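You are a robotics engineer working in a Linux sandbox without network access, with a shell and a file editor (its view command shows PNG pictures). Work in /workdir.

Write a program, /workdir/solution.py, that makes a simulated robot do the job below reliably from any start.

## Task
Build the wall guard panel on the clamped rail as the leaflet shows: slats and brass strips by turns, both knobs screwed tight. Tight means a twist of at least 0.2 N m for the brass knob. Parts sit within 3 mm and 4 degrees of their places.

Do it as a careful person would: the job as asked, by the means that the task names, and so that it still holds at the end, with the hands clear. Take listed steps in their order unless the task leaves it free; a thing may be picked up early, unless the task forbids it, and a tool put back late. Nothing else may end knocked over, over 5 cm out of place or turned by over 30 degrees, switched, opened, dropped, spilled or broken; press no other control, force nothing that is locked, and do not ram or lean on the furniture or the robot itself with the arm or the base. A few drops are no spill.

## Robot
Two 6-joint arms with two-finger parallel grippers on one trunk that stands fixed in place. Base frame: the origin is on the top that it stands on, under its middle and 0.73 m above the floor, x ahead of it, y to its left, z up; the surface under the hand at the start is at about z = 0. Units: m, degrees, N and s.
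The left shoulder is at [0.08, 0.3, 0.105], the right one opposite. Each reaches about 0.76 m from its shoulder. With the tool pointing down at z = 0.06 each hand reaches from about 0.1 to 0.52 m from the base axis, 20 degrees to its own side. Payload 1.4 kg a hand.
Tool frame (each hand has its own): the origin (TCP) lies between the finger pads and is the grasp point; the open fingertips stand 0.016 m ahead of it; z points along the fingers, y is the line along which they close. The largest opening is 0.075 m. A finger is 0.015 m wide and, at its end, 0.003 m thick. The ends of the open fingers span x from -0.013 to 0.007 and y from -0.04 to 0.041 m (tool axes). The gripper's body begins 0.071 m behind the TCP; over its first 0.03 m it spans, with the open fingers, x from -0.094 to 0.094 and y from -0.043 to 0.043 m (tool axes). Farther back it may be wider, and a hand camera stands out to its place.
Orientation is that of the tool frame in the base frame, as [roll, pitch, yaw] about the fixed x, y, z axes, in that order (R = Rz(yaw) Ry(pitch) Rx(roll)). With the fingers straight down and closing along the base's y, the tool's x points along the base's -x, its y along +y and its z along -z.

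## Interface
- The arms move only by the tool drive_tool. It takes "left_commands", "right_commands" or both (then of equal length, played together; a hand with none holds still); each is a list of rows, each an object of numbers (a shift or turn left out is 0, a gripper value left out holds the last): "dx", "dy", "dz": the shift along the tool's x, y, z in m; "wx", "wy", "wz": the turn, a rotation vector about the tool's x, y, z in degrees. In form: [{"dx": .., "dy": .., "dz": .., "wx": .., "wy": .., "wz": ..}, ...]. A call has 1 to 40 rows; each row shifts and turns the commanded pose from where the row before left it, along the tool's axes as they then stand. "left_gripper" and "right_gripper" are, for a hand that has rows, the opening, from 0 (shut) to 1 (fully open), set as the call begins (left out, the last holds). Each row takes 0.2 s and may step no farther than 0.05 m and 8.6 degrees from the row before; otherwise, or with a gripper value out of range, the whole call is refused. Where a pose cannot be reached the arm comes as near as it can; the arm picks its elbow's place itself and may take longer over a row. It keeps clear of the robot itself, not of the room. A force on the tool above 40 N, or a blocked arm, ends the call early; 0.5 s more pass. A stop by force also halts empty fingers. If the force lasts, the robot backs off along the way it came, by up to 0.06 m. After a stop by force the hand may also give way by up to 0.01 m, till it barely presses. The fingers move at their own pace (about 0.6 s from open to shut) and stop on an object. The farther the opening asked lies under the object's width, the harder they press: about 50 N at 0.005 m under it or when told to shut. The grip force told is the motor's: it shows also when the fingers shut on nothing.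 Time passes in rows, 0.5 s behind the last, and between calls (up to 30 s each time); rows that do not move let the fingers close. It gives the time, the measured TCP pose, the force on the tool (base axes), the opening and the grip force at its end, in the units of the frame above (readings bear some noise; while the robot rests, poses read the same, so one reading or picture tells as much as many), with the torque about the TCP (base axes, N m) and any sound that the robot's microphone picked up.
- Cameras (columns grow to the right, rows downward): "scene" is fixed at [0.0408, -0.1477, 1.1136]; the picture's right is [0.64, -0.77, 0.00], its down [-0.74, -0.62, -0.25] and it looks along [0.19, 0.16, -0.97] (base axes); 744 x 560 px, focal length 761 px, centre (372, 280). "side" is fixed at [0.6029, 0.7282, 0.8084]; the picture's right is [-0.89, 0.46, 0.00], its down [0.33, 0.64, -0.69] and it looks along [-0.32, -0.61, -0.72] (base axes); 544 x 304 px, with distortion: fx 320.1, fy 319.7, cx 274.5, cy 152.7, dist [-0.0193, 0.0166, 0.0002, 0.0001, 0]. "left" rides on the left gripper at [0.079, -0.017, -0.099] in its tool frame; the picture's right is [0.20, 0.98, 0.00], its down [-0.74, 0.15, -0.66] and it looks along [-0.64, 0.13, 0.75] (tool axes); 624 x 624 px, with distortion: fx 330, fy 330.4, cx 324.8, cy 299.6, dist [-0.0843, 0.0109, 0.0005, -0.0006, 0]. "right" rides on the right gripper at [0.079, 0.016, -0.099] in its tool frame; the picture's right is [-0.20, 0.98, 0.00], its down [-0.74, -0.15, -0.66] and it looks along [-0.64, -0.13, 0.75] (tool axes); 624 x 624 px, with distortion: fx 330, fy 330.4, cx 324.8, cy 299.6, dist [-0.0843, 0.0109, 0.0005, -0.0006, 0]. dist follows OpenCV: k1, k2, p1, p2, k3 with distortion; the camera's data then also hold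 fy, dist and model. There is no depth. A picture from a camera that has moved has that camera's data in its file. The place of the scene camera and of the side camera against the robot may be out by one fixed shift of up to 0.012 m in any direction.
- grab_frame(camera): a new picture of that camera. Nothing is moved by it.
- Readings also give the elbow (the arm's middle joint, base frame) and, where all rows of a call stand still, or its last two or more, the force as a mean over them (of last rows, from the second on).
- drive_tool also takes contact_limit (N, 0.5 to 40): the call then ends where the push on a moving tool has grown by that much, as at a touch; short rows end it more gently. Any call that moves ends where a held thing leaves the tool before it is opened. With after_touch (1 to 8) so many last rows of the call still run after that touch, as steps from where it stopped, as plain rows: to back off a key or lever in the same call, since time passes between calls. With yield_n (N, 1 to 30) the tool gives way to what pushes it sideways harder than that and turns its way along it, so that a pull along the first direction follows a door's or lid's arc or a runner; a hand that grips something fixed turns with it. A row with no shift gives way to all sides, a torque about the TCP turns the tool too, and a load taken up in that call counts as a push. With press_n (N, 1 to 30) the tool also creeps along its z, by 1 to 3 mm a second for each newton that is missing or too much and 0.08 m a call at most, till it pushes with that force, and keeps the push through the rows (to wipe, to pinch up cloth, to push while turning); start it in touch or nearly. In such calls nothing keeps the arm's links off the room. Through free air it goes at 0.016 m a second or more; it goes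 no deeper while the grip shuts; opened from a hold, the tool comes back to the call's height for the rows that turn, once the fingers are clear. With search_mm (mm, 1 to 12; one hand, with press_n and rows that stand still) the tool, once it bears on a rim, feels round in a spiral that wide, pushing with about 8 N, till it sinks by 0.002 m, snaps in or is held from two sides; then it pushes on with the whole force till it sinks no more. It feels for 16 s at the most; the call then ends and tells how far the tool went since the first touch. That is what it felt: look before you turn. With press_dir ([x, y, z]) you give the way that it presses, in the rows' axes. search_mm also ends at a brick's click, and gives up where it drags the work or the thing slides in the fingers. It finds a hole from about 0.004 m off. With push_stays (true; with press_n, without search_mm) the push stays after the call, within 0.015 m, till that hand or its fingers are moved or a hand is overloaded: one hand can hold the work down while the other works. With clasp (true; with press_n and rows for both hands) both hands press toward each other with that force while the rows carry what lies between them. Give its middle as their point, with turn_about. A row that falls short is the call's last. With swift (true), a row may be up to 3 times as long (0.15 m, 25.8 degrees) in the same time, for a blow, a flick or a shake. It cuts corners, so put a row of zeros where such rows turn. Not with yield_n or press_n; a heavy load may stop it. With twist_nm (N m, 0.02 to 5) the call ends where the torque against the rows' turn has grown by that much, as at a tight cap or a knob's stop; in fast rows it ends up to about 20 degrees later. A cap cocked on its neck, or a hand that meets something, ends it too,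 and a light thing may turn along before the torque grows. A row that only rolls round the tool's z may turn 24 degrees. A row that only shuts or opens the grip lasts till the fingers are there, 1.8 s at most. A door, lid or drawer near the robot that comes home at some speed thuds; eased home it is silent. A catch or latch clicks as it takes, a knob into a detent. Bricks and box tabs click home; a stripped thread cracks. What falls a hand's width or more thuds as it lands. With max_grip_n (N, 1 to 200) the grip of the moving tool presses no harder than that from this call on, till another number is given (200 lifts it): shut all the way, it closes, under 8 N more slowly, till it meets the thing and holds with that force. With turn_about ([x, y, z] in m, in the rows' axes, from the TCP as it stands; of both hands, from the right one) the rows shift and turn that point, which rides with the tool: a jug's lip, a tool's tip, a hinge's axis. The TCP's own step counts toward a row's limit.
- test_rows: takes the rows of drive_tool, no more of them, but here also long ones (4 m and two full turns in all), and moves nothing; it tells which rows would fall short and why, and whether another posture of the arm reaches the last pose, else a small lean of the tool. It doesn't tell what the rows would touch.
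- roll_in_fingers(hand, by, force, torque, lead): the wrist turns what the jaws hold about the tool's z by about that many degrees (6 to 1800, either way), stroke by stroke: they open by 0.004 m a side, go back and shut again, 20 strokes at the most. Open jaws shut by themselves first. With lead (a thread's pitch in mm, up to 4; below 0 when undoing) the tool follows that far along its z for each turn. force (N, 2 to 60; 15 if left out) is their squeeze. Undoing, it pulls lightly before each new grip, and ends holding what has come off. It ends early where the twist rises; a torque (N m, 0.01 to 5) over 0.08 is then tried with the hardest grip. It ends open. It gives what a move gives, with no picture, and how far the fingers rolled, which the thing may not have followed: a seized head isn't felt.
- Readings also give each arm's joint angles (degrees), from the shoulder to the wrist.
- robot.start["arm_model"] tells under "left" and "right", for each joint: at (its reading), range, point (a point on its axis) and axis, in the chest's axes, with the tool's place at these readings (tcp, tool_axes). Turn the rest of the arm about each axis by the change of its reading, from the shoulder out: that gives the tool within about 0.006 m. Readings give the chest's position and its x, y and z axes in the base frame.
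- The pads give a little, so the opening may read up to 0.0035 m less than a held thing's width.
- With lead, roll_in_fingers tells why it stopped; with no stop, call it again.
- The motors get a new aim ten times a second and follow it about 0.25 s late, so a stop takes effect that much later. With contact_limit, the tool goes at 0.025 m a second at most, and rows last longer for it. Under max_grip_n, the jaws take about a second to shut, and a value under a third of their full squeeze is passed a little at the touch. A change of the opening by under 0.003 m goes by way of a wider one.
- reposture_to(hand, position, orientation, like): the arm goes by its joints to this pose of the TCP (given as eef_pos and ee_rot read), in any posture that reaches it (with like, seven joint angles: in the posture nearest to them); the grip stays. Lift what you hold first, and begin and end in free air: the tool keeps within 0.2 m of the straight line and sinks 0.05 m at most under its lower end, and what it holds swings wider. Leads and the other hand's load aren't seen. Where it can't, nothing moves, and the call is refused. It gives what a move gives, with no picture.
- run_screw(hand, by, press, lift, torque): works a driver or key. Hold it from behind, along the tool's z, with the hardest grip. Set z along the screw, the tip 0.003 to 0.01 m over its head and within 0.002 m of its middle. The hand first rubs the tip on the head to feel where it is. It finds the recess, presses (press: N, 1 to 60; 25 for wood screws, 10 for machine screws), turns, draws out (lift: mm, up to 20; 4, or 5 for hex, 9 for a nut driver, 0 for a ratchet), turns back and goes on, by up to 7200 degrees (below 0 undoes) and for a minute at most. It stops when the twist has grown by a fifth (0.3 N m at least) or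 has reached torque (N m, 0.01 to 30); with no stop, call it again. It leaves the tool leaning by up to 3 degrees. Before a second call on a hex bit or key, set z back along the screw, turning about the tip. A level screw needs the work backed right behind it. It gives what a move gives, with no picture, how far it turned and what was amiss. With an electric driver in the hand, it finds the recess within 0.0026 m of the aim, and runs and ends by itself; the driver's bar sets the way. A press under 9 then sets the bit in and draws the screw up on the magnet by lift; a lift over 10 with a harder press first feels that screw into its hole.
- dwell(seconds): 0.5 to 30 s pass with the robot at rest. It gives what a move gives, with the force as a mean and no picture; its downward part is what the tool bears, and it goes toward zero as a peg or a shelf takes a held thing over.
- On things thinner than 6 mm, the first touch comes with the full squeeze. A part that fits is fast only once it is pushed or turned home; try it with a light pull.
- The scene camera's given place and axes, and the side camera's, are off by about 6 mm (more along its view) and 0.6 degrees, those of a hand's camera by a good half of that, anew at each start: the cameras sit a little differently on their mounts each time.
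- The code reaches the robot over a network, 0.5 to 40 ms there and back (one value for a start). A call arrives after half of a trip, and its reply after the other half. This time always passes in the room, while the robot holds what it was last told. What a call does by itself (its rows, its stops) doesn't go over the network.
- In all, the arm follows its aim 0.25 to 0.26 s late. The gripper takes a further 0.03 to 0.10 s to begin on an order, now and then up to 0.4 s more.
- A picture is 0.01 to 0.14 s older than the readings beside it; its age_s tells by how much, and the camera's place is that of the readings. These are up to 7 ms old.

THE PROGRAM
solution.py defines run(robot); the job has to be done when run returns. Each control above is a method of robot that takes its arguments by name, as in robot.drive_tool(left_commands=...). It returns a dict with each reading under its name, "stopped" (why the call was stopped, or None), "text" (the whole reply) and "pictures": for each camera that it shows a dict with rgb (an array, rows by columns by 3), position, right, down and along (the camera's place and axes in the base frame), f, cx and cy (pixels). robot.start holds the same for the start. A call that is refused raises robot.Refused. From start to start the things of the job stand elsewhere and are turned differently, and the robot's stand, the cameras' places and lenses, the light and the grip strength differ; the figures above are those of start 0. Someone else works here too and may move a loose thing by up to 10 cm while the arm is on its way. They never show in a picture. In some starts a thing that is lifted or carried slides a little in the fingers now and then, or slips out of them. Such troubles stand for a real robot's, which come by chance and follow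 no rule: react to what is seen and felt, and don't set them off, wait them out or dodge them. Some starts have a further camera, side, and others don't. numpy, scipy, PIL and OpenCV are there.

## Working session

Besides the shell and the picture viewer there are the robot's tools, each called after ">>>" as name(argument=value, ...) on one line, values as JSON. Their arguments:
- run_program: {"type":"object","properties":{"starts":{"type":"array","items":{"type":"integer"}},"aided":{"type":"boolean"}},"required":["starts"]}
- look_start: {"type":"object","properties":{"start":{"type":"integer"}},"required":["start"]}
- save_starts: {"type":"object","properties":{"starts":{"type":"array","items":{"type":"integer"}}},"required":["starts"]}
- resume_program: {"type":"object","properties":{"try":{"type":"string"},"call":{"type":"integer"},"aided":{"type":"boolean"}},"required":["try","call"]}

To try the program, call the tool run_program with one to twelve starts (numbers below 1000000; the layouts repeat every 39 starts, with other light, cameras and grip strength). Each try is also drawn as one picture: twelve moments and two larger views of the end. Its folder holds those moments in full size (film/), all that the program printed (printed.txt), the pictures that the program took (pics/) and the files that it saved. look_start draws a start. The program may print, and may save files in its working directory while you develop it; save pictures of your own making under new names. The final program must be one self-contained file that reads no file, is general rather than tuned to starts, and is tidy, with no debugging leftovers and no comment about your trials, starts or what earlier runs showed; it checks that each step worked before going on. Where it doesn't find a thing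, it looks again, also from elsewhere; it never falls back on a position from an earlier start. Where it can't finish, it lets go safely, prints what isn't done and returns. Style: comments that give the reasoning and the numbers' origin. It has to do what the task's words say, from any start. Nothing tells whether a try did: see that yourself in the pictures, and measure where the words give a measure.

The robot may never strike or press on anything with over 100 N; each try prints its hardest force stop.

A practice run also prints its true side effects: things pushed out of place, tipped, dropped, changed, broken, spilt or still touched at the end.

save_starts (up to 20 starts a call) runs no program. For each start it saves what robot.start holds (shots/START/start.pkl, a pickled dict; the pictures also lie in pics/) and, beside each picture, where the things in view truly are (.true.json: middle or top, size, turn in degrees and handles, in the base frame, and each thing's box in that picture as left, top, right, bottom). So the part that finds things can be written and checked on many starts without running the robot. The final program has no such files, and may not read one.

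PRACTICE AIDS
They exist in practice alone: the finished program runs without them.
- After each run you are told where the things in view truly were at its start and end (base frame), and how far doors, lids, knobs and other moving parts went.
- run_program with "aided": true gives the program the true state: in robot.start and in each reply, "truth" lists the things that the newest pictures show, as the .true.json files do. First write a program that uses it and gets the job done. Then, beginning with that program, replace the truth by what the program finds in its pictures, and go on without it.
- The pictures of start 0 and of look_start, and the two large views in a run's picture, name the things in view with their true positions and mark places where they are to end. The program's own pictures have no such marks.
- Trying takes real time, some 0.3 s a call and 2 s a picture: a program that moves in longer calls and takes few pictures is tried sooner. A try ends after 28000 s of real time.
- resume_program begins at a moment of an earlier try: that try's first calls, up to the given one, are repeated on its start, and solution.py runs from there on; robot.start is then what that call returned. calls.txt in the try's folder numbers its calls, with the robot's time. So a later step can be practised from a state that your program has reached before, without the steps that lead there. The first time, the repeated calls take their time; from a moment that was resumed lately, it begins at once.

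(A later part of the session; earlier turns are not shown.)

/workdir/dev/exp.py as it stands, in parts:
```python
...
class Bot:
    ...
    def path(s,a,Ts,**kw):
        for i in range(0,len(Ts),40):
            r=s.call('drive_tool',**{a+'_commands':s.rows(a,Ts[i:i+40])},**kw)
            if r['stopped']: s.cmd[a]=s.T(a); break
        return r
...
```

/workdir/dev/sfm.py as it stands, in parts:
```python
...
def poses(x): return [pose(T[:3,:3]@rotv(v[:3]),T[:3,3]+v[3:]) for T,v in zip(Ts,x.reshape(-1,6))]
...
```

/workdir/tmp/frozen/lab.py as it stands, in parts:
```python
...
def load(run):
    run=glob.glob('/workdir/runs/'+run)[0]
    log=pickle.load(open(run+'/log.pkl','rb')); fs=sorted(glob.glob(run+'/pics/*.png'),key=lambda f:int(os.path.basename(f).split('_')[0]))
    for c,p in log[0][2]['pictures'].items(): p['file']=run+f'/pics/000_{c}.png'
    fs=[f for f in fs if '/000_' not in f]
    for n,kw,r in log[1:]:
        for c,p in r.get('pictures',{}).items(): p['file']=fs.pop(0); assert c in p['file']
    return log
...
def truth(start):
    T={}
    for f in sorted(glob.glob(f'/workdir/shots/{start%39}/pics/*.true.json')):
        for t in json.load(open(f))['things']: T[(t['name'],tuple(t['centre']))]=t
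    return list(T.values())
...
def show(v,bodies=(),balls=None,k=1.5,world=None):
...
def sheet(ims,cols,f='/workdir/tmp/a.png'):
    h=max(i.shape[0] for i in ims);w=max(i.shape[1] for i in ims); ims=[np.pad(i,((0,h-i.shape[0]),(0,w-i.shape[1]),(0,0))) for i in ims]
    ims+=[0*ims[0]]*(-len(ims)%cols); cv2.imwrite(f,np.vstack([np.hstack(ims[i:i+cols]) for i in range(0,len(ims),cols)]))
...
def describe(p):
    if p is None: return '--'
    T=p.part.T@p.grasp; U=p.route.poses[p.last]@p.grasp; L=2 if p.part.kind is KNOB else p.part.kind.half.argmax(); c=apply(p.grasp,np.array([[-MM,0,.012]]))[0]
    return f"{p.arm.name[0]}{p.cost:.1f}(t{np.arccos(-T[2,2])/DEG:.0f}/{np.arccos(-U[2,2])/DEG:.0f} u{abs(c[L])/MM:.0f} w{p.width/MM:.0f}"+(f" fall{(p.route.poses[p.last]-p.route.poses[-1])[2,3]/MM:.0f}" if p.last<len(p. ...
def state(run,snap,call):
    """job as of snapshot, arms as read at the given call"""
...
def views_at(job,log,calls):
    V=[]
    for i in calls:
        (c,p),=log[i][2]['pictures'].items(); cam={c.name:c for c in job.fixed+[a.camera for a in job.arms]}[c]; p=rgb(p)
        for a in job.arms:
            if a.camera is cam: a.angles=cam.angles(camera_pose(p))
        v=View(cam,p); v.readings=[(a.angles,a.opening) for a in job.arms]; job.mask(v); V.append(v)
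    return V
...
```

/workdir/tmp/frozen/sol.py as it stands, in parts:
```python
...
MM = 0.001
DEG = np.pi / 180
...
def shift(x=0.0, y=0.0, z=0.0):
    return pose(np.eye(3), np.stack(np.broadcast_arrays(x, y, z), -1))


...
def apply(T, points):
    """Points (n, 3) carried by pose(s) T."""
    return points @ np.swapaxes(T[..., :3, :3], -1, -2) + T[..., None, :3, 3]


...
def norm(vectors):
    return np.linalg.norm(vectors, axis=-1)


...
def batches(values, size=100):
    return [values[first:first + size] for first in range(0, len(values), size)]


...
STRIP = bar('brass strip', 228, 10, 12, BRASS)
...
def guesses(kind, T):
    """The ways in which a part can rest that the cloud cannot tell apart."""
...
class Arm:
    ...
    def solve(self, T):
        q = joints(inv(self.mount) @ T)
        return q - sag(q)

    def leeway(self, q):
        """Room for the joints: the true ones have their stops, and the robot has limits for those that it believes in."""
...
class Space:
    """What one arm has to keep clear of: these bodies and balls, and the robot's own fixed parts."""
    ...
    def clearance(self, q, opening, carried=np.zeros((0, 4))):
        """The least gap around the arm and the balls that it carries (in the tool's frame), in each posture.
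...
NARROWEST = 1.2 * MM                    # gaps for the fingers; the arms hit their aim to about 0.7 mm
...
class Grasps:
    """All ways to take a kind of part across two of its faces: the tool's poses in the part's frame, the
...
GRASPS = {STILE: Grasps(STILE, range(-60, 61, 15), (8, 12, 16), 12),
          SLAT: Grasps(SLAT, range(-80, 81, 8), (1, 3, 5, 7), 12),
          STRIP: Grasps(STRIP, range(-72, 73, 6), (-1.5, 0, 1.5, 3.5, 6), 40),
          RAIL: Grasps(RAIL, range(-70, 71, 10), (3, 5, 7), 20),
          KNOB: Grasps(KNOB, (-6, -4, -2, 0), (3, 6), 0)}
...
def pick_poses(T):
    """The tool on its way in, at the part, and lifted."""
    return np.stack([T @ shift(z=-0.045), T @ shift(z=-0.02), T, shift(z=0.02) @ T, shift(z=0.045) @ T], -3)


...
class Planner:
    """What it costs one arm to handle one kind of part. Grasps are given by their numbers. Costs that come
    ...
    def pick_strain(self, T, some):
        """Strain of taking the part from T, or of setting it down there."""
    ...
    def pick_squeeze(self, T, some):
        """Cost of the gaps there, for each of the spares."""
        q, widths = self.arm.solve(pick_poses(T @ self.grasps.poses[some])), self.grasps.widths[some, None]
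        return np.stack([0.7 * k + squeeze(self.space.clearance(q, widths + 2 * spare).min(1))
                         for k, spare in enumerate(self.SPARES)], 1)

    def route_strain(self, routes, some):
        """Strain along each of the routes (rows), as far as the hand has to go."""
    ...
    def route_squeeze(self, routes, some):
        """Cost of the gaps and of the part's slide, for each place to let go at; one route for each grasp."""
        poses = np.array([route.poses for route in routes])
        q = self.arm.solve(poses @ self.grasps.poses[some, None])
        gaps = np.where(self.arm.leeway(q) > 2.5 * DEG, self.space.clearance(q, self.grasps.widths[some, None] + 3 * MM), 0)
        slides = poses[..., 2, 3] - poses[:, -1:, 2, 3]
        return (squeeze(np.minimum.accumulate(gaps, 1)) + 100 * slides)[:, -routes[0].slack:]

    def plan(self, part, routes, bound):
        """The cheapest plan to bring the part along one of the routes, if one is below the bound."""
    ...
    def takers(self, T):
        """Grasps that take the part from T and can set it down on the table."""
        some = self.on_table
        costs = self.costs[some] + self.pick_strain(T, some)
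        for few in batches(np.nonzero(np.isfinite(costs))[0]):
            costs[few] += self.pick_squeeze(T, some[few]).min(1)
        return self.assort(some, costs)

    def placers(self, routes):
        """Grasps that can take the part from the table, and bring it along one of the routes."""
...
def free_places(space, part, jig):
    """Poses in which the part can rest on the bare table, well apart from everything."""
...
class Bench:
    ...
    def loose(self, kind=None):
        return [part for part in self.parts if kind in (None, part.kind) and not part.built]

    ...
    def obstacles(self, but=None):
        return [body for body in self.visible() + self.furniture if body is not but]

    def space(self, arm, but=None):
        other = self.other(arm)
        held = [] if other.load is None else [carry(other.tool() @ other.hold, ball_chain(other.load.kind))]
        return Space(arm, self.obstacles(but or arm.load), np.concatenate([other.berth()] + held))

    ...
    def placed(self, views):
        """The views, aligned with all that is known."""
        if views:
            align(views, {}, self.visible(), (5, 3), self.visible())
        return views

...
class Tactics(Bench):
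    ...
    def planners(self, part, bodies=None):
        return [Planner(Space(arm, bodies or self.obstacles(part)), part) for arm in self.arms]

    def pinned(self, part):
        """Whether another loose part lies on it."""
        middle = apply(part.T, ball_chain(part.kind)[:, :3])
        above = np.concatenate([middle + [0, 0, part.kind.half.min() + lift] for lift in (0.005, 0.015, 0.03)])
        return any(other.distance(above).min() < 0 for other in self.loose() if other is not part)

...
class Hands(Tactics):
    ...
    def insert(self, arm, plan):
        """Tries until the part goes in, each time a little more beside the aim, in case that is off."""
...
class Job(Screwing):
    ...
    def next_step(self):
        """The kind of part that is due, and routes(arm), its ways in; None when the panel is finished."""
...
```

View /workdir/runs/026_start129/film.png

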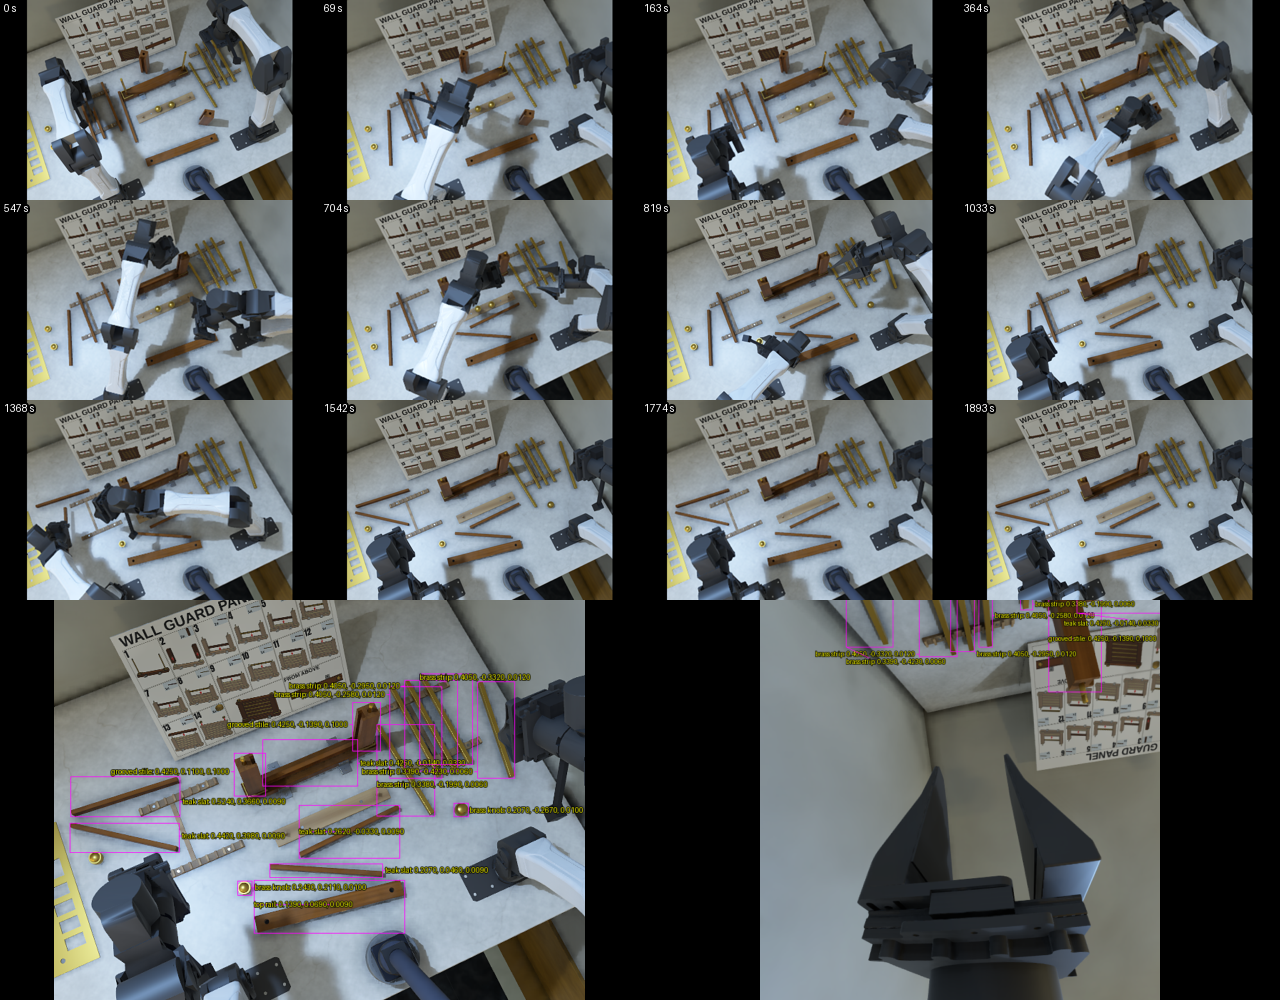

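```bash
cd /workdir; grep "^4 \|^7 \|^17 \|^38 " tmp/p1_026.txt; cat > tmp/q1.py <<'E'
import sys; sys.path.insert(0,'/workdir/dev')
from lab import *
sol.note=lambda *a:None
job,log=state('026_start129',238,238)
for a in job.arms: print(a.name,a.camera.errors[:6]/DEG,a.camera.errors[6:9]/DEG,a.camera.errors[9:12]/MM)
kind,routes=job.next_step(); print(kind.name)
for part in job.loose(kind):
    print(((part.T[:3,3]-job.jig.T[:3,3])/MM).round(),part.T[2,:3].round(2),job.pinned(part))
    for pl in job.planners(part):
        t=pl.costs[pl.firm]+pl.pick_strain(part.T,pl.firm); us=pl.firm[np.isfinite(t)]
        R=routes(pl.arm); rs=pl.route_strain(R,us); ok=np.isfinite(rs)
        o=f'  {pl.arm.name} pickable {len(us)} route ok {ok.sum()}'
        if ok.any():
            n,s=np.nonzero(ok); k=np.argsort((rs+t[np.isfinite(t)])[ok])[:300]; n,s=n[k],s[k]
            ps=pl.pick_squeeze(part.T,us[s]).min(1); sq=pl.route_squeeze([R[i] for i in n],us[s]).min(1)
            o+=f' picksq {np.isfinite(ps).sum()} routesq {np.isfinite(sq).sum()} both {np.isfinite(ps+sq).sum()}'
        print(o, 'takers',len(pl.takers(part.T)[1]))
for arm in job.arms:
    pl=Planner(Space(arm,[b for b in job.obstacles() if b.kind is not kind]),job.loose(kind)[0]); _,s,c=pl.placers(routes(arm)); print(arm.name,'placers',len(s),np.sort(c)[:5])
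    R=routes(arm); rs=pl.route_strain(R,pl.firm); print('  all firm: route ok',np.isfinite(rs).sum(), 'on_table', np.isfinite(pl.route_strain(R,pl.on_table)).sum())
E
python tmp/q1.py
```

```text
4 [ 0.42 -0.02] r2.3 {stile [-281.   65.   28.] r3.6(t35/50 u57 w28)} r1.8 {top rail [-230.  -61.    9.] r3.8(t0/0 u0 w32)} {knob [-67.  70.  10.] r5.4(t30/30 u1 w26)} {knob [-67.  -9.  10.] r5.7(t30/30 u1 w26)} {brass strip [ -21. -207.   11.] r5.0(t4/0 u0 w10)} {brass strip [ -21. -244.   12.] r4.9(t4/0 u0 w10)} {brass strip [ -21. -281.   11.] r4.9(t5/0 u0 w10)} {brass strip [ -21. -318.   11.] r4.9(t4/0 u0 w10)} {brass strip [  -1. -375.    5.] r5.2(t5/0 u0 w10)} !!there is no way to put a slat in {slat [-20. 207.  14.] l4.6(t30/30 u1 w10)} {slat [-20. 281.  15.] l6.4(t40/40 u46 w10)} {slat [-20. 355.  15.] l9.0(t25/25 u63 w10)} {slat [-43. 406.   8.] l5.4(t25/25 u9 w10)} !!there is no way to put a brass strip in !!there is no way to put a slat in !!there is no way to put a brass strip in !!there is no way to put a slat in r11.3(t25/25 u62 w10 fall48) r9.6(t50/50 u66 w10 fall32) r8.5(t35/35 u21 w10 fall32) {slat [-165.  185.    9.] l7.6(t20/20 u1 w10)} r5.3 r5.3 {top rail [-308.   31.    9.] r6.1(t0/0 u0 w32)} r4.0 r3.8 <r128 t60> !!there is no way to put a knob in <r48 t50> <r128 t60> !!LOOP t1060
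7 [ 0.42 -0.02] {stile [ 48. -69.  31.] l2.0(t37/40 u3 w36)} l1.0 {stile [-203.  206.   77.] l2.5(t20/20 u4 w28)} l1.4 l8.6(t0/90 u24 w18 fall48) {slat [-23. 173.   9.] l4.8(t30/30 u34 w10)} {slat [-19. 206.  15.] l3.6(t1/0 u0 w10)} {knob [-116.  -29.   17.] l5.8(t30/30 u1 w26)} {knob [-119.   16.   17.] l5.7(t30/30 u1 w26)} {slat [-18. 280.  15.] l4.1(t1/0 u0 w10)} {slat [-18. 318.  14.] l3.6(t1/0 u0 w10)} {top rail [-281.    8.    9.] l5.8(t15/15 u50 w32)} !!there is no way to put a brass strip in !!there is no way to put a slat in !!there is no way to put a brass strip in l6.5(t40/40 u50 w10 fall32) !!there is no way to put a brass strip in l3.5 !!there is no way to put a brass strip in {slat [-150.  192.    9.] l5.2(t0/0 u0 w10)} l3.2 !!there is no way to put a brass strip in l3.9 l2.9 <l124 t50> !!there is no way to put a knob in <l64 t60> <l124 t50> t497
17 [ 0.42 -0.06] {brass strip [ -40. -162.    4.] r9.0(t6/5 u72 w12)} l1.0 {stile [  68. -429.   76.] r1.9(t60/60 u2 w28)} r1.0 {slat [-20. 206.  14.] l5.4(t0/0 u0 w10)} r3.6 l5.3(t0/90 u0 w12 fall24) {slat [-20. 244.  14.] l5.4(t1/0 u0 w10)} r3.5 {brass strip [ -21. -244.   11.] r8.2(t4/0 u0 w10)} r5.6 l5.5(t40/40 u47 w10 fall32) r6.6(t45/45 u40 w10 fall18) l4.1 r4.4 {slat [-112.  337.   14.] l5.2(t3/0 u8 w10)} l3.1 r3.7 r5.4 r3.0 <r124 t50> l3.4 <l120 t50> <r124 t50> t330
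left [0.16 0.07 0.34 1.84 1.16 3.05] [ 0.13 -0.84  0.27] [ 9.88 -1.11 -1.13]
right [-0.01  0.03 -0.05 -2.3  -0.81 -3.79] [-0.16 -0.6  -0.07] [-8.73  1.67  1.54]
brass strip
[ -86. -409.    5.] [0.   0.08 1.  ] False
  left pickable 0 route ok 0 takers 0
  right pickable 722 route ok 19 picksq 5 routesq 0 both 0 takers 400
[ -87. -185.    5.] [0.   0.09 1.  ] False
  left pickable 140 route ok 28 picksq 2 routesq 0 both 0 takers 22
  right pickable 697 route ok 19 picksq 0 routesq 0 both 0 takers 103
[ -20. -281.   11.] [-0.   -0.09  1.  ] False
  left pickable 0 route ok 0 takers 0
  right pickable 1392 route ok 200 picksq 91 routesq 13 both 0 takers 400
[ -20. -244.   11.] [-0.   -0.09  1.  ] False
  left pickable 0 route ok 0 takers 0
  right pickable 1361 route ok 190 picksq 90 routesq 13 both 0 takers 400
[ -20. -318.   11.] [-0.   -0.09  1.  ] False
  left pickable 0 route ok 0 takers 0
  right pickable 1373 route ok 188 picksq 90 routesq 11 both 0 takers 400
left placers 400 [5.36 5.36 5.36 5.36 5.39]
  all firm: route ok 9164 on_table 3624
right placers 400 [5.52 5.52 5.52 5.52 5.53]
  all firm: route ok 10552 on_table 3752
```

```bash
cd /workdir; cat > tmp/q2.py <<'E'
import sys; sys.path.insert(0,'/workdir/dev')
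from lab import *
sol.note=lambda *a:None
job,log=state('026_start129',238,238)
kind,routes=job.next_step(); parts=job.loose(kind)
print([(t['name'][:7],t['tilt']) for t in truth(12)])
placers=[Planner(Space(arm,[b for b in job.obstacles() if b not in parts]),parts[0]).placers(routes(arm)) for arm in job.arms]
part=parts[2]; planners=job.planners(part); takers=[p.takers(part.T) for p in planners]; placers=[(p,*f[1:]) for p,f in zip(planners,placers)]
places=free_places(placers[0][0].space,part,job.jig); print(len(places))
legs=[[(planner, some, costs + np.concatenate([planner.pick_strain(few[:, None], some) for few in batches(places)])) for planner, some, costs in leg] for leg in (takers, placers)]
for leg in legs:
    for p,s,c in leg: print(p.arm.name,len(s),'places ok',np.isfinite(c).any(1).sum(), 'min',c.min(initial=np.inf))
quick=sum(np.min([costs.min(1, initial=np.inf) for _, _, costs in leg], 0) for leg in legs); print(np.isfinite(quick).sum(),np.sort(quick)[:200:10])
for k in np.argsort(quick)[:20]:
    print(((places[k][:3,3]-job.jig.T[:3,3])/MM).round(),places[k][2,:3].round(),[[ (int(np.isfinite(c[k]).sum()),int(np.isfinite(p.pick_squeeze(places[k],s[np.isfinite(c[k])]).min(1)).sum()) if np.isfinite(c[k]).any() else 0) for p,s,c in leg] for leg in legs])
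for p,s,c in placers:
    G=p.grasps.poses[s]; print(p.arm.name,'w',np.unique(p.grasps.widths[s]),[ (round(float(np.arccos(abs(g[0,2]))/DEG)),round(float(g[0,3]/MM)),round(float(x),1)) for g,x in list(zip(G,c))[:30]])
E
python tmp/q2.py
```

```text
[('grooved', 0), ('grooved', 0), ('teak sl', 0), ('brass s', 0), ('teak sl', 0), ('brass s', 0), ('teak sl', 0), ('brass s', 0), ('teak sl', 0), ('brass s', 0), ('teak sl', 0), ('brass s', 0), ('top rai', 0), ('brass k', 0), ('brass k', 0), ('plate n', 0)]
982
left 0 places ok 0 min inf
right 400 places ok 122 min 2.177238927949692
left 400 places ok 391 min 5.355754378483096
right 400 places ok 323 min 5.524790377535597
0 [inf inf inf inf inf inf inf inf inf inf inf inf inf inf inf inf inf inf inf inf]
[-250.  409.    5.] [ 0. -1. -0.] [[(0, 0), (0, 0)], [(177, 171), (0, 0)]]
[-226.  -77.    5.] [ 0. -1. -0.] [[(0, 0), (0, 0)], [(48, 48), (89, 89)]]
[-265.  234.    6.] [ 0.  0. -1.] [[(0, 0), (0, 0)], [(0, 0), (0, 0)]]
[-223.  -99.    6.] [0. 0. 1.] [[(0, 0), (0, 0)], [(0, 0), (0, 0)]]
[-283. -401.    5.] [0. 1. 0.] [[(0, 0), (0, 0)], [(0, 0), (186, 71)]]
[-223.  412.    6.] [ 0.  0. -1.] [[(0, 0), (0, 0)], [(0, 0), (0, 0)]]
[-221.  130.    6.] [ 0.  0. -1.] [[(0, 0), (0, 0)], [(0, 0), (0, 0)]]
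[-218. -334.    6.] [0. 0. 1.] [[(0, 0), (353, 305)], [(0, 0), (0, 0)]]
[-205.  315.    6.] [ 0.  0. -1.] [[(0, 0), (0, 0)], [(0, 0), (0, 0)]]
[-240.   16.    6.] [0. 0. 1.] [[(0, 0), (400, 400)], [(0, 0), (0, 0)]]
[-229.   97.    6.] [ 0.  0. -1.] [[(0, 0), (0, 0)], [(0, 0), (0, 0)]]
[-226. -361.    5.] [ 0. -1. -0.] [[(0, 0), (0, 0)], [(0, 0), (170, 120)]]
[-266.  208.    6.] [ 0.  0. -1.] [[(0, 0), (0, 0)], [(0, 0), (0, 0)]]
[-256.   99.    5.] [ 0. -1. -0.] [[(0, 0), (0, 0)], [(93, 90), (52, 52)]]
[-237. -370.    6.] [ 0.  0. -1.] [[(0, 0), (0, 0)], [(0, 0), (0, 0)]]
[-274.  418.    5.] [0. 1. 0.] [[(0, 0), (0, 0)], [(181, 174), (0, 0)]]
[-197.  -15.    6.] [ 0.  0. -1.] [[(0, 0), (0, 0)], [(0, 0), (0, 0)]]
[-253.  293.    5.] [ 0. -1. -0.] [[(0, 0), (0, 0)], [(183, 23), (0, 0)]]
[-220. -178.    6.] [0. 0. 1.] [[(0, 0), (400, 400)], [(0, 0), (0, 0)]]
[-226.  126.    5.] [0. 1. 0.] [[(0, 0), (0, 0)], [(93, 93), (46, 46)]]
left w [0.01 0.01] [(90, 1, 5.8), (85, 0, 5.4), (80, -26, 5.4), (75, -15, 5.4), (70, 20, 6.2), (65, 66, 8.9), (60, 65, 8.9), (55, 51, 9.5), (50, 50, 9.7), (55, 31, 8.0), (65, 4, 6.8), (70, -6, 6.2), (75, -5, 6.0), (80, -4, 5.8), (85, -2, 5.5), (90, -7, 5.7), (85, 0, 5.4), (80, 26, 5.6), (75, 15, 5.4), (70, -20, 6.2), (65, -66, 8.9), (60, -65, 8.9), (55, -51, 9.5), (50, -32, 10.1), (55, -37, 8.1), (65, -10, 7.0), (70, 6, 6.2), (75, 5, 5.8), (80, 4, 5.8), (85, 2, 5.5)]
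right w [0.01 0.01] [(90, 1, 5.5), (85, 6, 5.8), (80, 4, 6.0), (75, -3, 5.9), (70, -4, 6.1), (65, 24, 7.1), (60, 41, 10.2), (55, 63, 9.9), (50, 50, 9.7), (55, 55, 8.8), (65, 22, 7.5), (70, -6, 6.1), (75, -11, 6.1), (80, -4, 5.9), (85, -2, 5.6), (90, 5, 5.8), (85, 0, 5.5), (80, 2, 5.7), (75, 3, 5.7), (70, 4, 6.1), (65, -30, 7.4), (60, -59, 9.7), (55, -57, 9.7), (50, -50, 9.7), (55, -49, 8.6), (65, -28, 7.6), (70, 6, 6.0), (75, 5, 6.0), (80, 4, 5.9), (85, 2, 5.8)]
```

```bash
cd /workdir; cat > tmp/q3.py <<'E'
import sys; sys.path.insert(0,'/workdir/dev')
from lab import *
sol.note=lambda *a:None
job,log=state('026_start129',238,238)
kind,routes=job.next_step(); parts=job.loose(kind)
for snap in (0,1):
  if snap:
    for p in parts: p.T=shift(z=MM)@guesses(kind,p.T)[0]
  part=parts[2]; pl=job.planners(part)[1]; arm=pl.arm
  t=pl.costs[pl.firm]+pl.pick_strain(part.T,pl.firm); us=pl.firm[np.isfinite(t)]; R=routes(arm); rs=pl.route_strain(R,us); n,s=np.nonzero(np.isfinite(rs))
  print(len(us),len(n))
  rows=[]
  for i,j in zip(n,s):
    g=pl.grasps.poses[us[j]]; q=arm.solve(R[i].poses@g); gaps=pl.space.clearance(q,.013); lee=arm.leeway(q); qp=arm.solve(pick_poses(part.T@g)); pg=pl.space.clearance(qp,.018).min()
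    ok=np.minimum.accumulate(np.where(lee>2.5*DEG,gaps,0))>NARROWEST; k=ok.sum()-1; c=apply(g,np.array([[-MM,0,.016]]))[0]
    rows.append(((R[i].poses[k]-R[i].poses[-1])[2,3]/MM if k>=0 else 999,np.arccos(-(part.T@g)[2,2])/DEG,c[0]/MM,norm(c[1:])/MM*np.sign(-c@(part.T[2,:3])),pg/MM,lee.min()/DEG,arm.leeway(qp).min()/DEG,pl.costs[us[j]],k))
  rows=np.array(rows); print('fall tilt u tipdepth pickgap leeway pickleeway cost k'); print(rows[np.argsort(rows[:,0])][:22].round(1)); print(np.unique(rows[rows[:,4]>1.2][:,0].round(),return_counts=True))
  print(describe(pl.plan(part,R,25)))
E
python tmp/q3.py
```

```text
1392 200
fall tilt u tipdepth pickgap leeway pickleeway cost k
[[  0.   45.1  68.5   2.5  -2.7  11.3  18.    4.4  15. ]
 [  0.   45.1  70.9  -1.1  -2.9  10.   18.    5.1  15. ]
 [  0.   45.1  72.    0.   -3.9  10.1  18.    4.9  15. ]
 [  0.   45.1  73.1   1.1  -5.   10.2  18.    4.8  15. ]
 [  0.   45.1  74.5   2.5  -6.4  10.3  18.    4.6  15. ]
 [  0.   45.1  67.1   1.1  -1.3  11.1  18.    4.6  15. ]
 [  0.   45.1  66.    0.   -0.2  11.   18.    4.6  15. ]
 [  0.   45.1  64.9  -1.1   1.   10.9  18.    4.8  15. ]
 [  0.   40.1  69.9   4.6  -4.9   3.4  18.    4.2  15. ]
 [  0.   40.1  63.9   4.6  -2.7   5.1  18.    3.9  15. ]
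 [  0.   40.1  68.2   2.7  -3.    3.   18.    4.4  15. ]
 [  0.   40.1  62.2   2.7  -0.7   4.7  18.    4.1  15. ]
 [  0.   40.1  67.    1.1  -1.5   2.7  18.    4.6  15. ]
 [ 87.   50.  -31.1  -1.    4.9  18.   18.    3.3   5. ]
 [ 87.   50.  -37.1  -1.    4.9  18.   17.2   3.5   5. ]
 [ 87.   50.  -30.   -0.    4.   18.   18.    3.1   5. ]
 [ 87.   45.1 -42.   -0.    4.6  15.1  18.    3.7   5. ]
 [ 87.   45.1 -40.9   1.1   3.6  15.5  18.    3.6   5. ]
 [ 87.   45.1 -43.8   4.2   0.4  16.1  18.    3.5   5. ]
 [ 87.   45.1 -39.5   2.5   2.2  16.   18.    3.4   5. ]
 [ 87.   45.1 -43.1  -1.1   5.5  14.7  18.    3.9   5. ]
 [ 87.   45.1 -34.9   1.1   3.5  16.1  18.    3.4   5. ]]
(array([ 87., 126.]), array([51, 40]))
--
1416 213
fall tilt u tipdepth pickgap leeway pickleeway cost k
[[  0.   44.9  73.1   1.1  -3.5  10.2  18.    4.8  15. ]
 [  0.   44.9  74.5   2.5  -5.   10.3  18.    4.6  15. ]
 [  0.   44.9  76.2   4.2  -6.7  10.5  18.    4.4  15. ]
 [  0.   44.9  70.2   4.2  -4.3  11.4  18.    4.2  15. ]
 [  0.   44.9  68.5   2.5  -2.5  11.3  18.    4.4  15. ]
 [  0.   44.9  64.2   4.2  -0.4  12.3  18.    3.9  15. ]
 [  0.   44.9  70.9  -1.1  -1.4  10.   18.    5.1  15. ]
 [  0.   44.9  72.    0.   -2.5  10.1  18.    4.9  15. ]
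 [  0.   44.9  66.    0.    0.6  11.   18.    4.6  15. ]
 [  0.   44.9  67.1   1.1  -0.9  11.1  18.    4.6  15. ]
 [  0.   44.9  64.9  -1.1   2.   10.9  18.    4.8  15. ]
 [  0.   39.9  62.2   2.7   1.    4.7  18.    4.1  15. ]
 [  0.   39.9  69.9   4.6  -4.1   3.4  18.    4.2  15. ]
 [  0.   39.9  68.2   2.7  -2.5   3.   18.    4.4  15. ]
 [  0.   39.9  67.    1.1  -1.    2.7  18.    4.6  15. ]
 [  0.   39.9  63.9   4.6  -1.    5.1  18.    3.9  15. ]
 [ 87.   44.9 -40.9   1.1   5.5  15.5  18.    3.6   5. ]
 [ 87.   44.9 -42.   -0.    6.6  15.1  18.    3.7   5. ]
 [ 87.   44.9 -43.1  -1.1   7.   14.7  18.    3.9   5. ]
 [ 87.   44.9 -36.   -0.    6.6  15.7  18.    3.4   5. ]
 [ 87.   44.9 -43.8   4.2   2.3  16.1  18.    3.5   5. ]
 [ 87.   49.9 -31.1  -1.    6.9  18.   18.    3.3   5. ]]
(array([  0.,  87., 126.]), array([ 1, 60, 57]))
r7.2(t45/45 u62 w10)
```

```bash
cd /workdir; cat > tmp/q4.py <<'E'
import sys; sys.path.insert(0,'/workdir/dev')
from lab import *
sol.note=lambda *a:None
sol.SLIDES=np.array([100,90,80,72,64,56,48,40,32,24,18,13,9,6,3,0])*MM
GRASPS[STRIP]=Grasps(STRIP, range(-102, 103, 3), (-1.5, 0, 1.5, 3.5, 6), 40)
job,log=state('026_start129',238,238)
kind,routes=job.next_step(); parts=job.loose(kind)
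for p in parts: p.T=shift(z=MM)@guesses(kind,p.T)[0]
part=parts[2]; pl=job.planners(part)[1]; arm=pl.arm
t=pl.costs[pl.firm]+pl.pick_strain(part.T,pl.firm); us=pl.firm[np.isfinite(t)]; R=routes(arm); rs=pl.route_strain(R,us); n,s=np.nonzero(np.isfinite(rs))
rows=[]
for i,j in zip(n,s):
    g=pl.grasps.poses[us[j]]; q=arm.solve(R[i].poses@g); gaps=pl.space.clearance(q,.013); lee=arm.leeway(q); qp=arm.solve(pick_poses(part.T@g)); pg=pl.space.clearance(qp,.018).min()
    ok=np.minimum.accumulate(np.where(lee>2.5*DEG,gaps,0))>NARROWEST; k=ok.sum()-1; c=apply(g,np.array([[-MM,0,.016]]))[0]
    rows.append(((R[i].poses[k]-R[i].poses[-1])[2,3]/MM if k>=0 else 999,np.arccos(-(part.T@g)[2,2])/DEG,c[0]/MM,norm(c[1:])/MM*np.sign(-c@(part.T[2,:3])),pg/MM,gaps[:k+1].min(initial=1)/MM,lee[:k+1].min(initial=9)/DEG,pl.costs[us[j]],i))
rows=np.array(rows); rows=rows[rows[:,4]>1.2]; print('fall tilt u tipdepth pickgap routegap leeway cost route')
for f in np.unique(rows[:,0].round())[:6]: r=rows[rows[:,0].round()==f]; print(len(r)); print(r[np.argsort(r[:,7])][:8].round(1))
E
python tmp/q4.py; grep -h -A4 "take  brass strip.* u[5-9][0-9] " runs/02[56]*/notes.txt | grep " take \| load " | cut -c1-190 | head -50
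```

```text
fall tilt u tipdepth pickgap routegap leeway cost route
3
[[ 0.  39.9 63.   0.   2.4  2.5  3.4  4.5  3. ]
 [ 0.  39.9 62.  -1.1  3.9  2.   3.2  4.8  3. ]
 [ 0.  44.9 64.9 -1.1  2.   1.9 10.9  4.8  3. ]]
2
[[ 64.   34.9 -51.   -0.    2.7   2.3   4.1   4.1   3. ]
 [ 64.   34.9 -51.9  -1.2   2.8   2.4   3.6   4.4   3. ]]
24
[[ 72.   39.9 -42.8   2.7   4.6   1.2  10.6   3.5   3. ]
 [ 72.   39.9 -47.1   4.6   1.6   1.6  10.8   3.6   3. ]
 [ 72.   34.9 -47.6   4.9   2.7   1.5   5.7   3.6   3. ]
 [ 72.   39.9 -45.8   2.7   4.    2.4  10.4   3.7   3. ]
 [ 72.   34.9 -46.    2.9   5.1   2.3   5.1   3.7   3. ]
 [ 72.   44.9 -42.   -0.    6.6   1.7  15.1   3.7   3. ]
 [ 72.   39.9 -42.   -0.    7.2   1.5   9.8   3.7   3. ]
 [ 72.   39.9 -44.    1.1   6.1   2.9  10.    3.7   3. ]]
48
[[ 80.   34.9 -34.    2.9   5.    1.8   5.3   3.2   3. ]
 [ 80.   49.9 -34.9   1.    5.    1.2  18.    3.2   3. ]
 [ 80.   34.9 -38.6   4.9   3.    1.9   5.9   3.3   3. ]
 [ 80.   44.9 -36.5   2.5   4.1   1.7  16.3   3.3   3. ]
 [ 80.   39.9 -36.8   2.7   4.5   1.6  10.9   3.3   3. ]
 [ 80.   34.9 -37.    2.9   5.1   2.8   5.3   3.3   3. ]
 [ 80.   34.9 -32.1   1.2   6.7   1.8   4.8   3.3   3. ]
 [ 80.   44.9 -40.8   4.2   2.3   2.8  16.4   3.3   3. ]]
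73
[[ 90.   34.9 -15.   -0.    7.9   1.6   4.2   2.7   3. ]
 [ 90.   34.9 -23.6   4.9   3.    2.5   6.1   2.7   3. ]
 [ 90.   34.9 -22.    2.9   5.    2.2   5.4   2.7   3. ]
 [ 90.   34.9 -18.   -0.    7.9   2.1   4.3   2.8   3. ]
 [ 90.   34.9 -26.6   4.9   3.    3.2   6.1   2.8   3. ]
 [ 90.   34.9 -12.9  -1.2   9.1   2.1   3.7   2.8   3. ]
 [ 90.   34.9 -25.    2.9   5.    4.3   5.4   2.8   3. ]
 [ 90.   34.9 -20.1   1.2   6.6   2.1   4.8   2.8   3. ]]
86
[[100.   34.9  -5.6   4.9   2.9   1.5   5.8   2.    3. ]
 [100.   34.9  -8.6   4.9   2.9   1.9   5.9   2.1   3. ]
 [100.   34.9  -7.    2.9   5.    2.9   5.1   2.1   3. ]
 [100.   34.9 -11.6   4.9   2.9   2.9   5.9   2.2   3. ]
 [100.   34.9 -10.    2.9   5.    3.5   5.2   2.2   3. ]
 [100.   34.9  -5.1   1.2   6.6   1.8   4.4   2.2   3. ]
 [100.   34.9  -6.   -0.    7.8   2.5   3.9   2.3   3. ]
 [100.   34.9 -14.6   4.9   2.9   4.6   6.    2.3   3. ]]
 490 1118s take  brass strip [ -38. -225.   11.] r6.1(t45/45 u68 w10 fall3) 0.71/118 e0.00/0 [ 0.  -0.  -0.   0.3  0.1  0.1] r0.8
 502 1139s load  r w9.1 g54 F[-2.5 -1.1 -2. ] T[ 8 -1  3] 0.89/167 e1.00/10 [-0.1 -0.6 -0.6 -1.   1.8  1.2] r0.5 l0.8 s3.9
 510 1149s load  r w9.1 g54 F[-2.1 -0.2 -1.2] T[3 0 0] 0.82/180 e0.69/13 [-0.1 -0.2  0.1 -0.9  0.7 -0.4] r1.3 l0.9 s3.7
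 243  541s take  brass strip [ -21. -355.   11.] r5.4(t30/30 u53 w10 fall3) 0.88/109 e1.00/3 [-0.  -0.   0.2  0.4 -0.1  0.2] r0.4
 252  557s load  r w8.9 g53 F[1.2 0.4 0.3] T[ 4  0 -2] 0.94/203 e0.96/18 [-0.4 -0.3 -0.5 -1.2 -0.7  1.9] r0.6 l0.9 s1.8
 261  568s load  r w8.9 g53 F[ 0.6  0.7 -1.5] T[7 1 3] 0.89/204 e0.88/17 [ 0.2 -7.6 -0.2 -0.2  1.5 -1.5] r1.1 l1.0 s1.0
 335  711s take  brass strip [ -21. -281.   11.] r5.4(t30/30 u53 w10 fall3) 0.85/113 e1.00/3 [-0.  -0.   0.1  0.  -0.2  0.1] r0.9
 345  728s load  r w8.9 g53 F[ 1.   0.7 -0.6] T[3 3 0] 0.95/313 e0.95/21 [-0.1  0.2  0.2 -0.4  1.3  1.3] r0.4 l0.5 s1.8
 353  738s load  r w8.9 g53 F[ 1.1 -0.4 -0.5] T[ 4 -2 -2] 0.95/296 e0.97/25 [ 0.1 -0.6  0.2 -1.1  0.4  0. ] r1.4 l0.5 s1.6
 426  876s take  brass strip [ -18. -318.   11.] r5.9(t30/30 u52 w10 fall0) 0.86/115 e1.00/3 [-0.  -0.   0.1  0.3 -0.2  0.2] r0.5
 439  898s load  r w8.9 g53 F[-0.9 -0.6 -1.8] T[-1  3  0] 0.94/329 e1.00/19 [ 0.  -0.8 -0.3 -0.2  0.4  1.9] r0.4 l0.7 s1.4
 448  908s load  r w8.9 g53 F[0.8 0.5 0.1] T[1 5 0] 0.95/310 e1.00/16 [-0.2  0.   0.2 -1.1  1.1 -0.3] r1.2 l0.6 s1.9
 317  743s take  brass strip [-175. -266.    7.] r6.9(t40/40 u62 w10 fall3) 0.93/131 e0.00/0 [-0.1  0.   0.2  0.2 -0.4 -0. ] r1.0
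 326  760s load  r w8.7 g51 F[-0.5 -0.9 -0.3] T[ 6 -1  2] 0.88/256 e0.85/17 [ 0.1 -0.6  0.2 -0.5 -0.4 -0.7] r0.6 l0.3 s2.5
 335  772s load  r w8.7 g50 F[-2.4 -1.  -2.1] T[ 2 -4 -2] 0.78/209 e0.88/13 [-0.  -0.1 -0.1 -0.8  0.4 -0.2] r0.8 l0.2 s3.1
 546 1272s take  brass strip [ -21. -281.   11.] r9.1(t36/35 u50 w10 fall40) 0.84/102 e1.00/13 [ 0.   0.  -0.2  0.2 -0.4  0.1] r0.9
 557 1290s load  r w9.0 g52 F[-0.1  0.4 -1.5] T[ 2 -1 -3] 0.92/262 e0.97/34 [-0.3 -0.3 -1.   0.6 -1.6  0.3] r1.0 l1.2 s3.7
 564 1299s load  r w9.0 g51 F[-0.9  0.5 -1.8] T[-6  0  1] 0.86/274 e0.79/31 [-0.1  0.2  0.  -1.   1.7 -0.5] r1.0 l1.1 s3.3
 788 1742s take  brass strip [   4. -182.    5.] r8.9(t30/30 u63 w10 fall13) 0.88/89 e0.90/8 [ 0.   0.1 -0.2  0.7 -0.1  0.1] r1.4
 804 1769s load  r w9.0 g51 F[-0.5 -1.1 -1. ] T[-3  0  0] 0.93/297 e1.00/26 [ 0.2 -0.9  0.1  0.7  0.4  0.1] r0.7 l1.8 s5.3
 809 1774s load  r w9.0 g51 F[-1.4 -0.3 -1.7] T[-3  0  4] 0.86/289 e0.98/26 [-0.1 -0.2  0.2 -1.   1.7 -0.3] r0.8 l1.7 s5.8
1052 2252s take  brass strip [   2. -347.    7.] r6.3(t41/40 u56 w10 fall3) 0.79/149 e0.00/0 [ 0.  -0.  -0.3 -0.5  0.3  0.1] r0.9
1063 2271s load  r w9.0 g52 F[-1.9 -1.6 -2.3] T[ 2 -2 -2] 0.94/295 e1.00/25 [ 0.5 -0.   0.1 -0.8 -0.1 -1.7] r1.0 l1.6 s9.4
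1070 2280s load  r w9.0 g51 F[-0.6 -0.7 -1.4] T[3 0 3] 0.95/278 e0.97/21 [-0.1  0.2  0.2 -0.7  1.5  0. ] r1.2 l1.7 s8.7
  83  219s take  brass strip [ -40. -162.    4.] r8.9(t5/5 u72 w12 fall0) 0.89/100 e1.00/5 [-0.  -0.   0.1 -0.  -0.1  0.2] r1.7
  95  241s load  r w11.2 g50 F[-0.1 -0.7 -1.4] T[ 3  1 -1] 0.85/231 e0.73/11 [-0.  -0.3  0.2 -0.   0.  -0.9] r1.1 l0.7 s0.7
 377  821s take  brass strip [ -20. -243.   12.] r7.6(t45/45 u62 w10 fall0) 0.82/119 e0.00/0 [ 0.  -0.   0.3  0.2  1.6  0.3] r1.4
 388  840s load  r w8.7 g50 F[-1.7 -0.9 -1.3] T[ 3 -2 -1] 0.95/355 e0.95/19 [ 0.1 -0.9 -0.3  1.5  0.4 -0. ] r1.5 l1.0 s1.3
 396  849s load  r w8.7 g50 F[0.8 0.3 0.2] T[ 2 -1  1] 0.83/368 e1.00/16 [-0.  -0.5  0.1 -0.7  2.2 -0.3] r0.9 l0.9 s0.8
 276  625s take  brass strip [-314.   65.    7.] r7.0(t40/40 u62 w10 fall3) 0.91/105 e0.00/0 [-0.1 -0.  -0.1  0.1  0.1  0.4] r1.0
 289  649s load  r w8.7 g56 F[-3.2 -2.1 -3.6] T[ 7 -2  4] 0.95/303 e1.00/12 [-0.3 -0.2 -0.3  0.7  0.4  0.1] r0.5 l1.4 s2.6
 298  661s load  r w8.7 g56 F[3.9 1.1 1. ] T[0 5 3] 0.96/300 e1.00/14 [-0.1 -0.3  0.1 -0.5  1.  -0.8] r0.8 l1.2 s2.1
 362  786s take  brass strip [  -6. -244.   11.] r8.9(t35/35 u50 w10 fall40) 0.83/108 e0.90/14 [-0.   0.1 -0.1  0.   0.   0.1] r0.7
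 374  806s load  r w8.9 g55 F[-1.2  0.2 -0.5] T[ 0 -5 -3] 0.93/435 e0.95/38 [ 0.  -0.3  0.1 -0.8  0.5  1.6] r0.8 l1.0 s4.9
 383  818s load  r w8.9 g55 F[-0.1  0.1 -0.9] T[-5 -1 -4] 0.92/368 e0.95/23 [-0.  -0.6 -0.1  0.  -0.1  0.1] r0.8 l1.0 s4.9
 310  721s take  brass strip [-240. -214.    6.] l10.0(t30/30 u57 w10 fall0) 0.02/96 e0.00/3 [0. 0. 0. 0. 0. 0.] l2.2
 369  856s take  brass strip [-292. -180.    6.] l6.2(t30/30 u57 w10 fall0) 0.87/99 e1.00/3 [ 0.   0.  -0.2  0.2  0.1  0.3] l1.8
 378  873s load  l w8.8 g60 F[ 0.2 -0.9 -0.8] T[-1  1 -3] 0.92/215 e1.00/10 [ 0.  -0.2  0.   1.  -2.   1.1] l0.6 r0.3 s0.9
 387  884s load  l w8.8 g60 F[ 0.5  0.2 -1.6] T[-2  1  0] 0.93/206 e1.00/9 [ 0.2 -0.3  0.   0.7  0.8 -0.3] l0.5 r0.3 s0.8
 303  642s take  brass strip [ -20. -206.   12.] r7.0(t40/40 u62 w10 fall3) 0.91/109 e0.00/0 [-0.   0.1 -0.1  0.1  0.7  0.5] r0.8
 316  664s load  r w8.6 g56 F[-1.6 -1.3 -3. ] T[ 5 -1 -1] 0.94/254 e1.00/9 [ 0.2 -0.2 -0.2 -1.5  1.8 -0.5] r1.0 l2.0 s2.5
 325  676s load  r w8.6 g56 F[-2.  -2.2 -1.8] T[ 2  1 -1] 0.88/253 e0.80/10 [-0.1 -0.4 -0.  -0.4  0.5 -0.3] r1.3 l1.9 s2.8
 397  815s take  brass strip [ -21. -244.   11.] r7.5(t35/35 u58 w10 fall3) 0.81/122 e1.00/3 [-0.   0.   0.1 -0.1  0.1  0.1] r0.9
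 407  833s load  r w9.0 g56 F[0.4 0.6 0.8] T[4 3 1] 0.94/250 e1.00/14 [-0.3 -0.2 -0.6  0.   0.6 -0.2] r1.3 l1.1 s3.8
 416  844s load  r w9.0 g56 F[-0.6 -1.3 -1.6] T[ 1 -1 -1] 0.91/285 e1.00/14 [ 0.1 -0.4  0.1 -1.   0.8 -0.1] r1.1 l0.9 s3.6
 489  980s take  brass strip [ -21. -318.   11.] r5.8(t30/30 u50 w10 fall9) 0.87/117 e1.00/14 [ 0.   0.1 -0.  -0.3 -0.   0.1] r0.6
 499  997s load  r w9.0 g56 F[-0.3  0.9 -0.7] T[-6 -3 -1] 0.94/335 e0.88/49 [-0.4 -0.1 -0.6  0.4 -0.7  0.6] r1.0 l0.3 s3.3
 508 1007s load  r w9.0 g56 F[-0.4  0.9 -0.5] T[-1 -4  0] 0.93/320 e0.93/39 [ 0.  -0.2 -0.  -0.8  1.3 -0.1] r1.3 l0.3 s4.2
```

```bash
cd /workdir; cat > tmp/q5.py <<'E'
import sys; sys.path.insert(0,'/workdir/dev')
from lab import *
ims=[]
for run,snap,calls in (('026_start129',238,[266,461]),('026_start125',None,None)):
    d='/workdir/runs/'+run; snaps=sorted(int(f.split('snap')[-1][:-4]) for f in glob.glob(d+'/snap*.pkl'))
    if calls is None: calls=[int(l.split()[0]) for l in open(d+'/notes.txt') if ' take  brass' in l][1:3]
    log=load(run)
    for c in calls:
        job,_=state(run,max(s for s in snaps if s<c),c); v=job.placed(views_at(job,log,[c]))[0]
        im=show(v,k=1.6); ims.append(im)
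sheet(ims,2)
E
python tmp/q5.py
```

```text
(no output)
```

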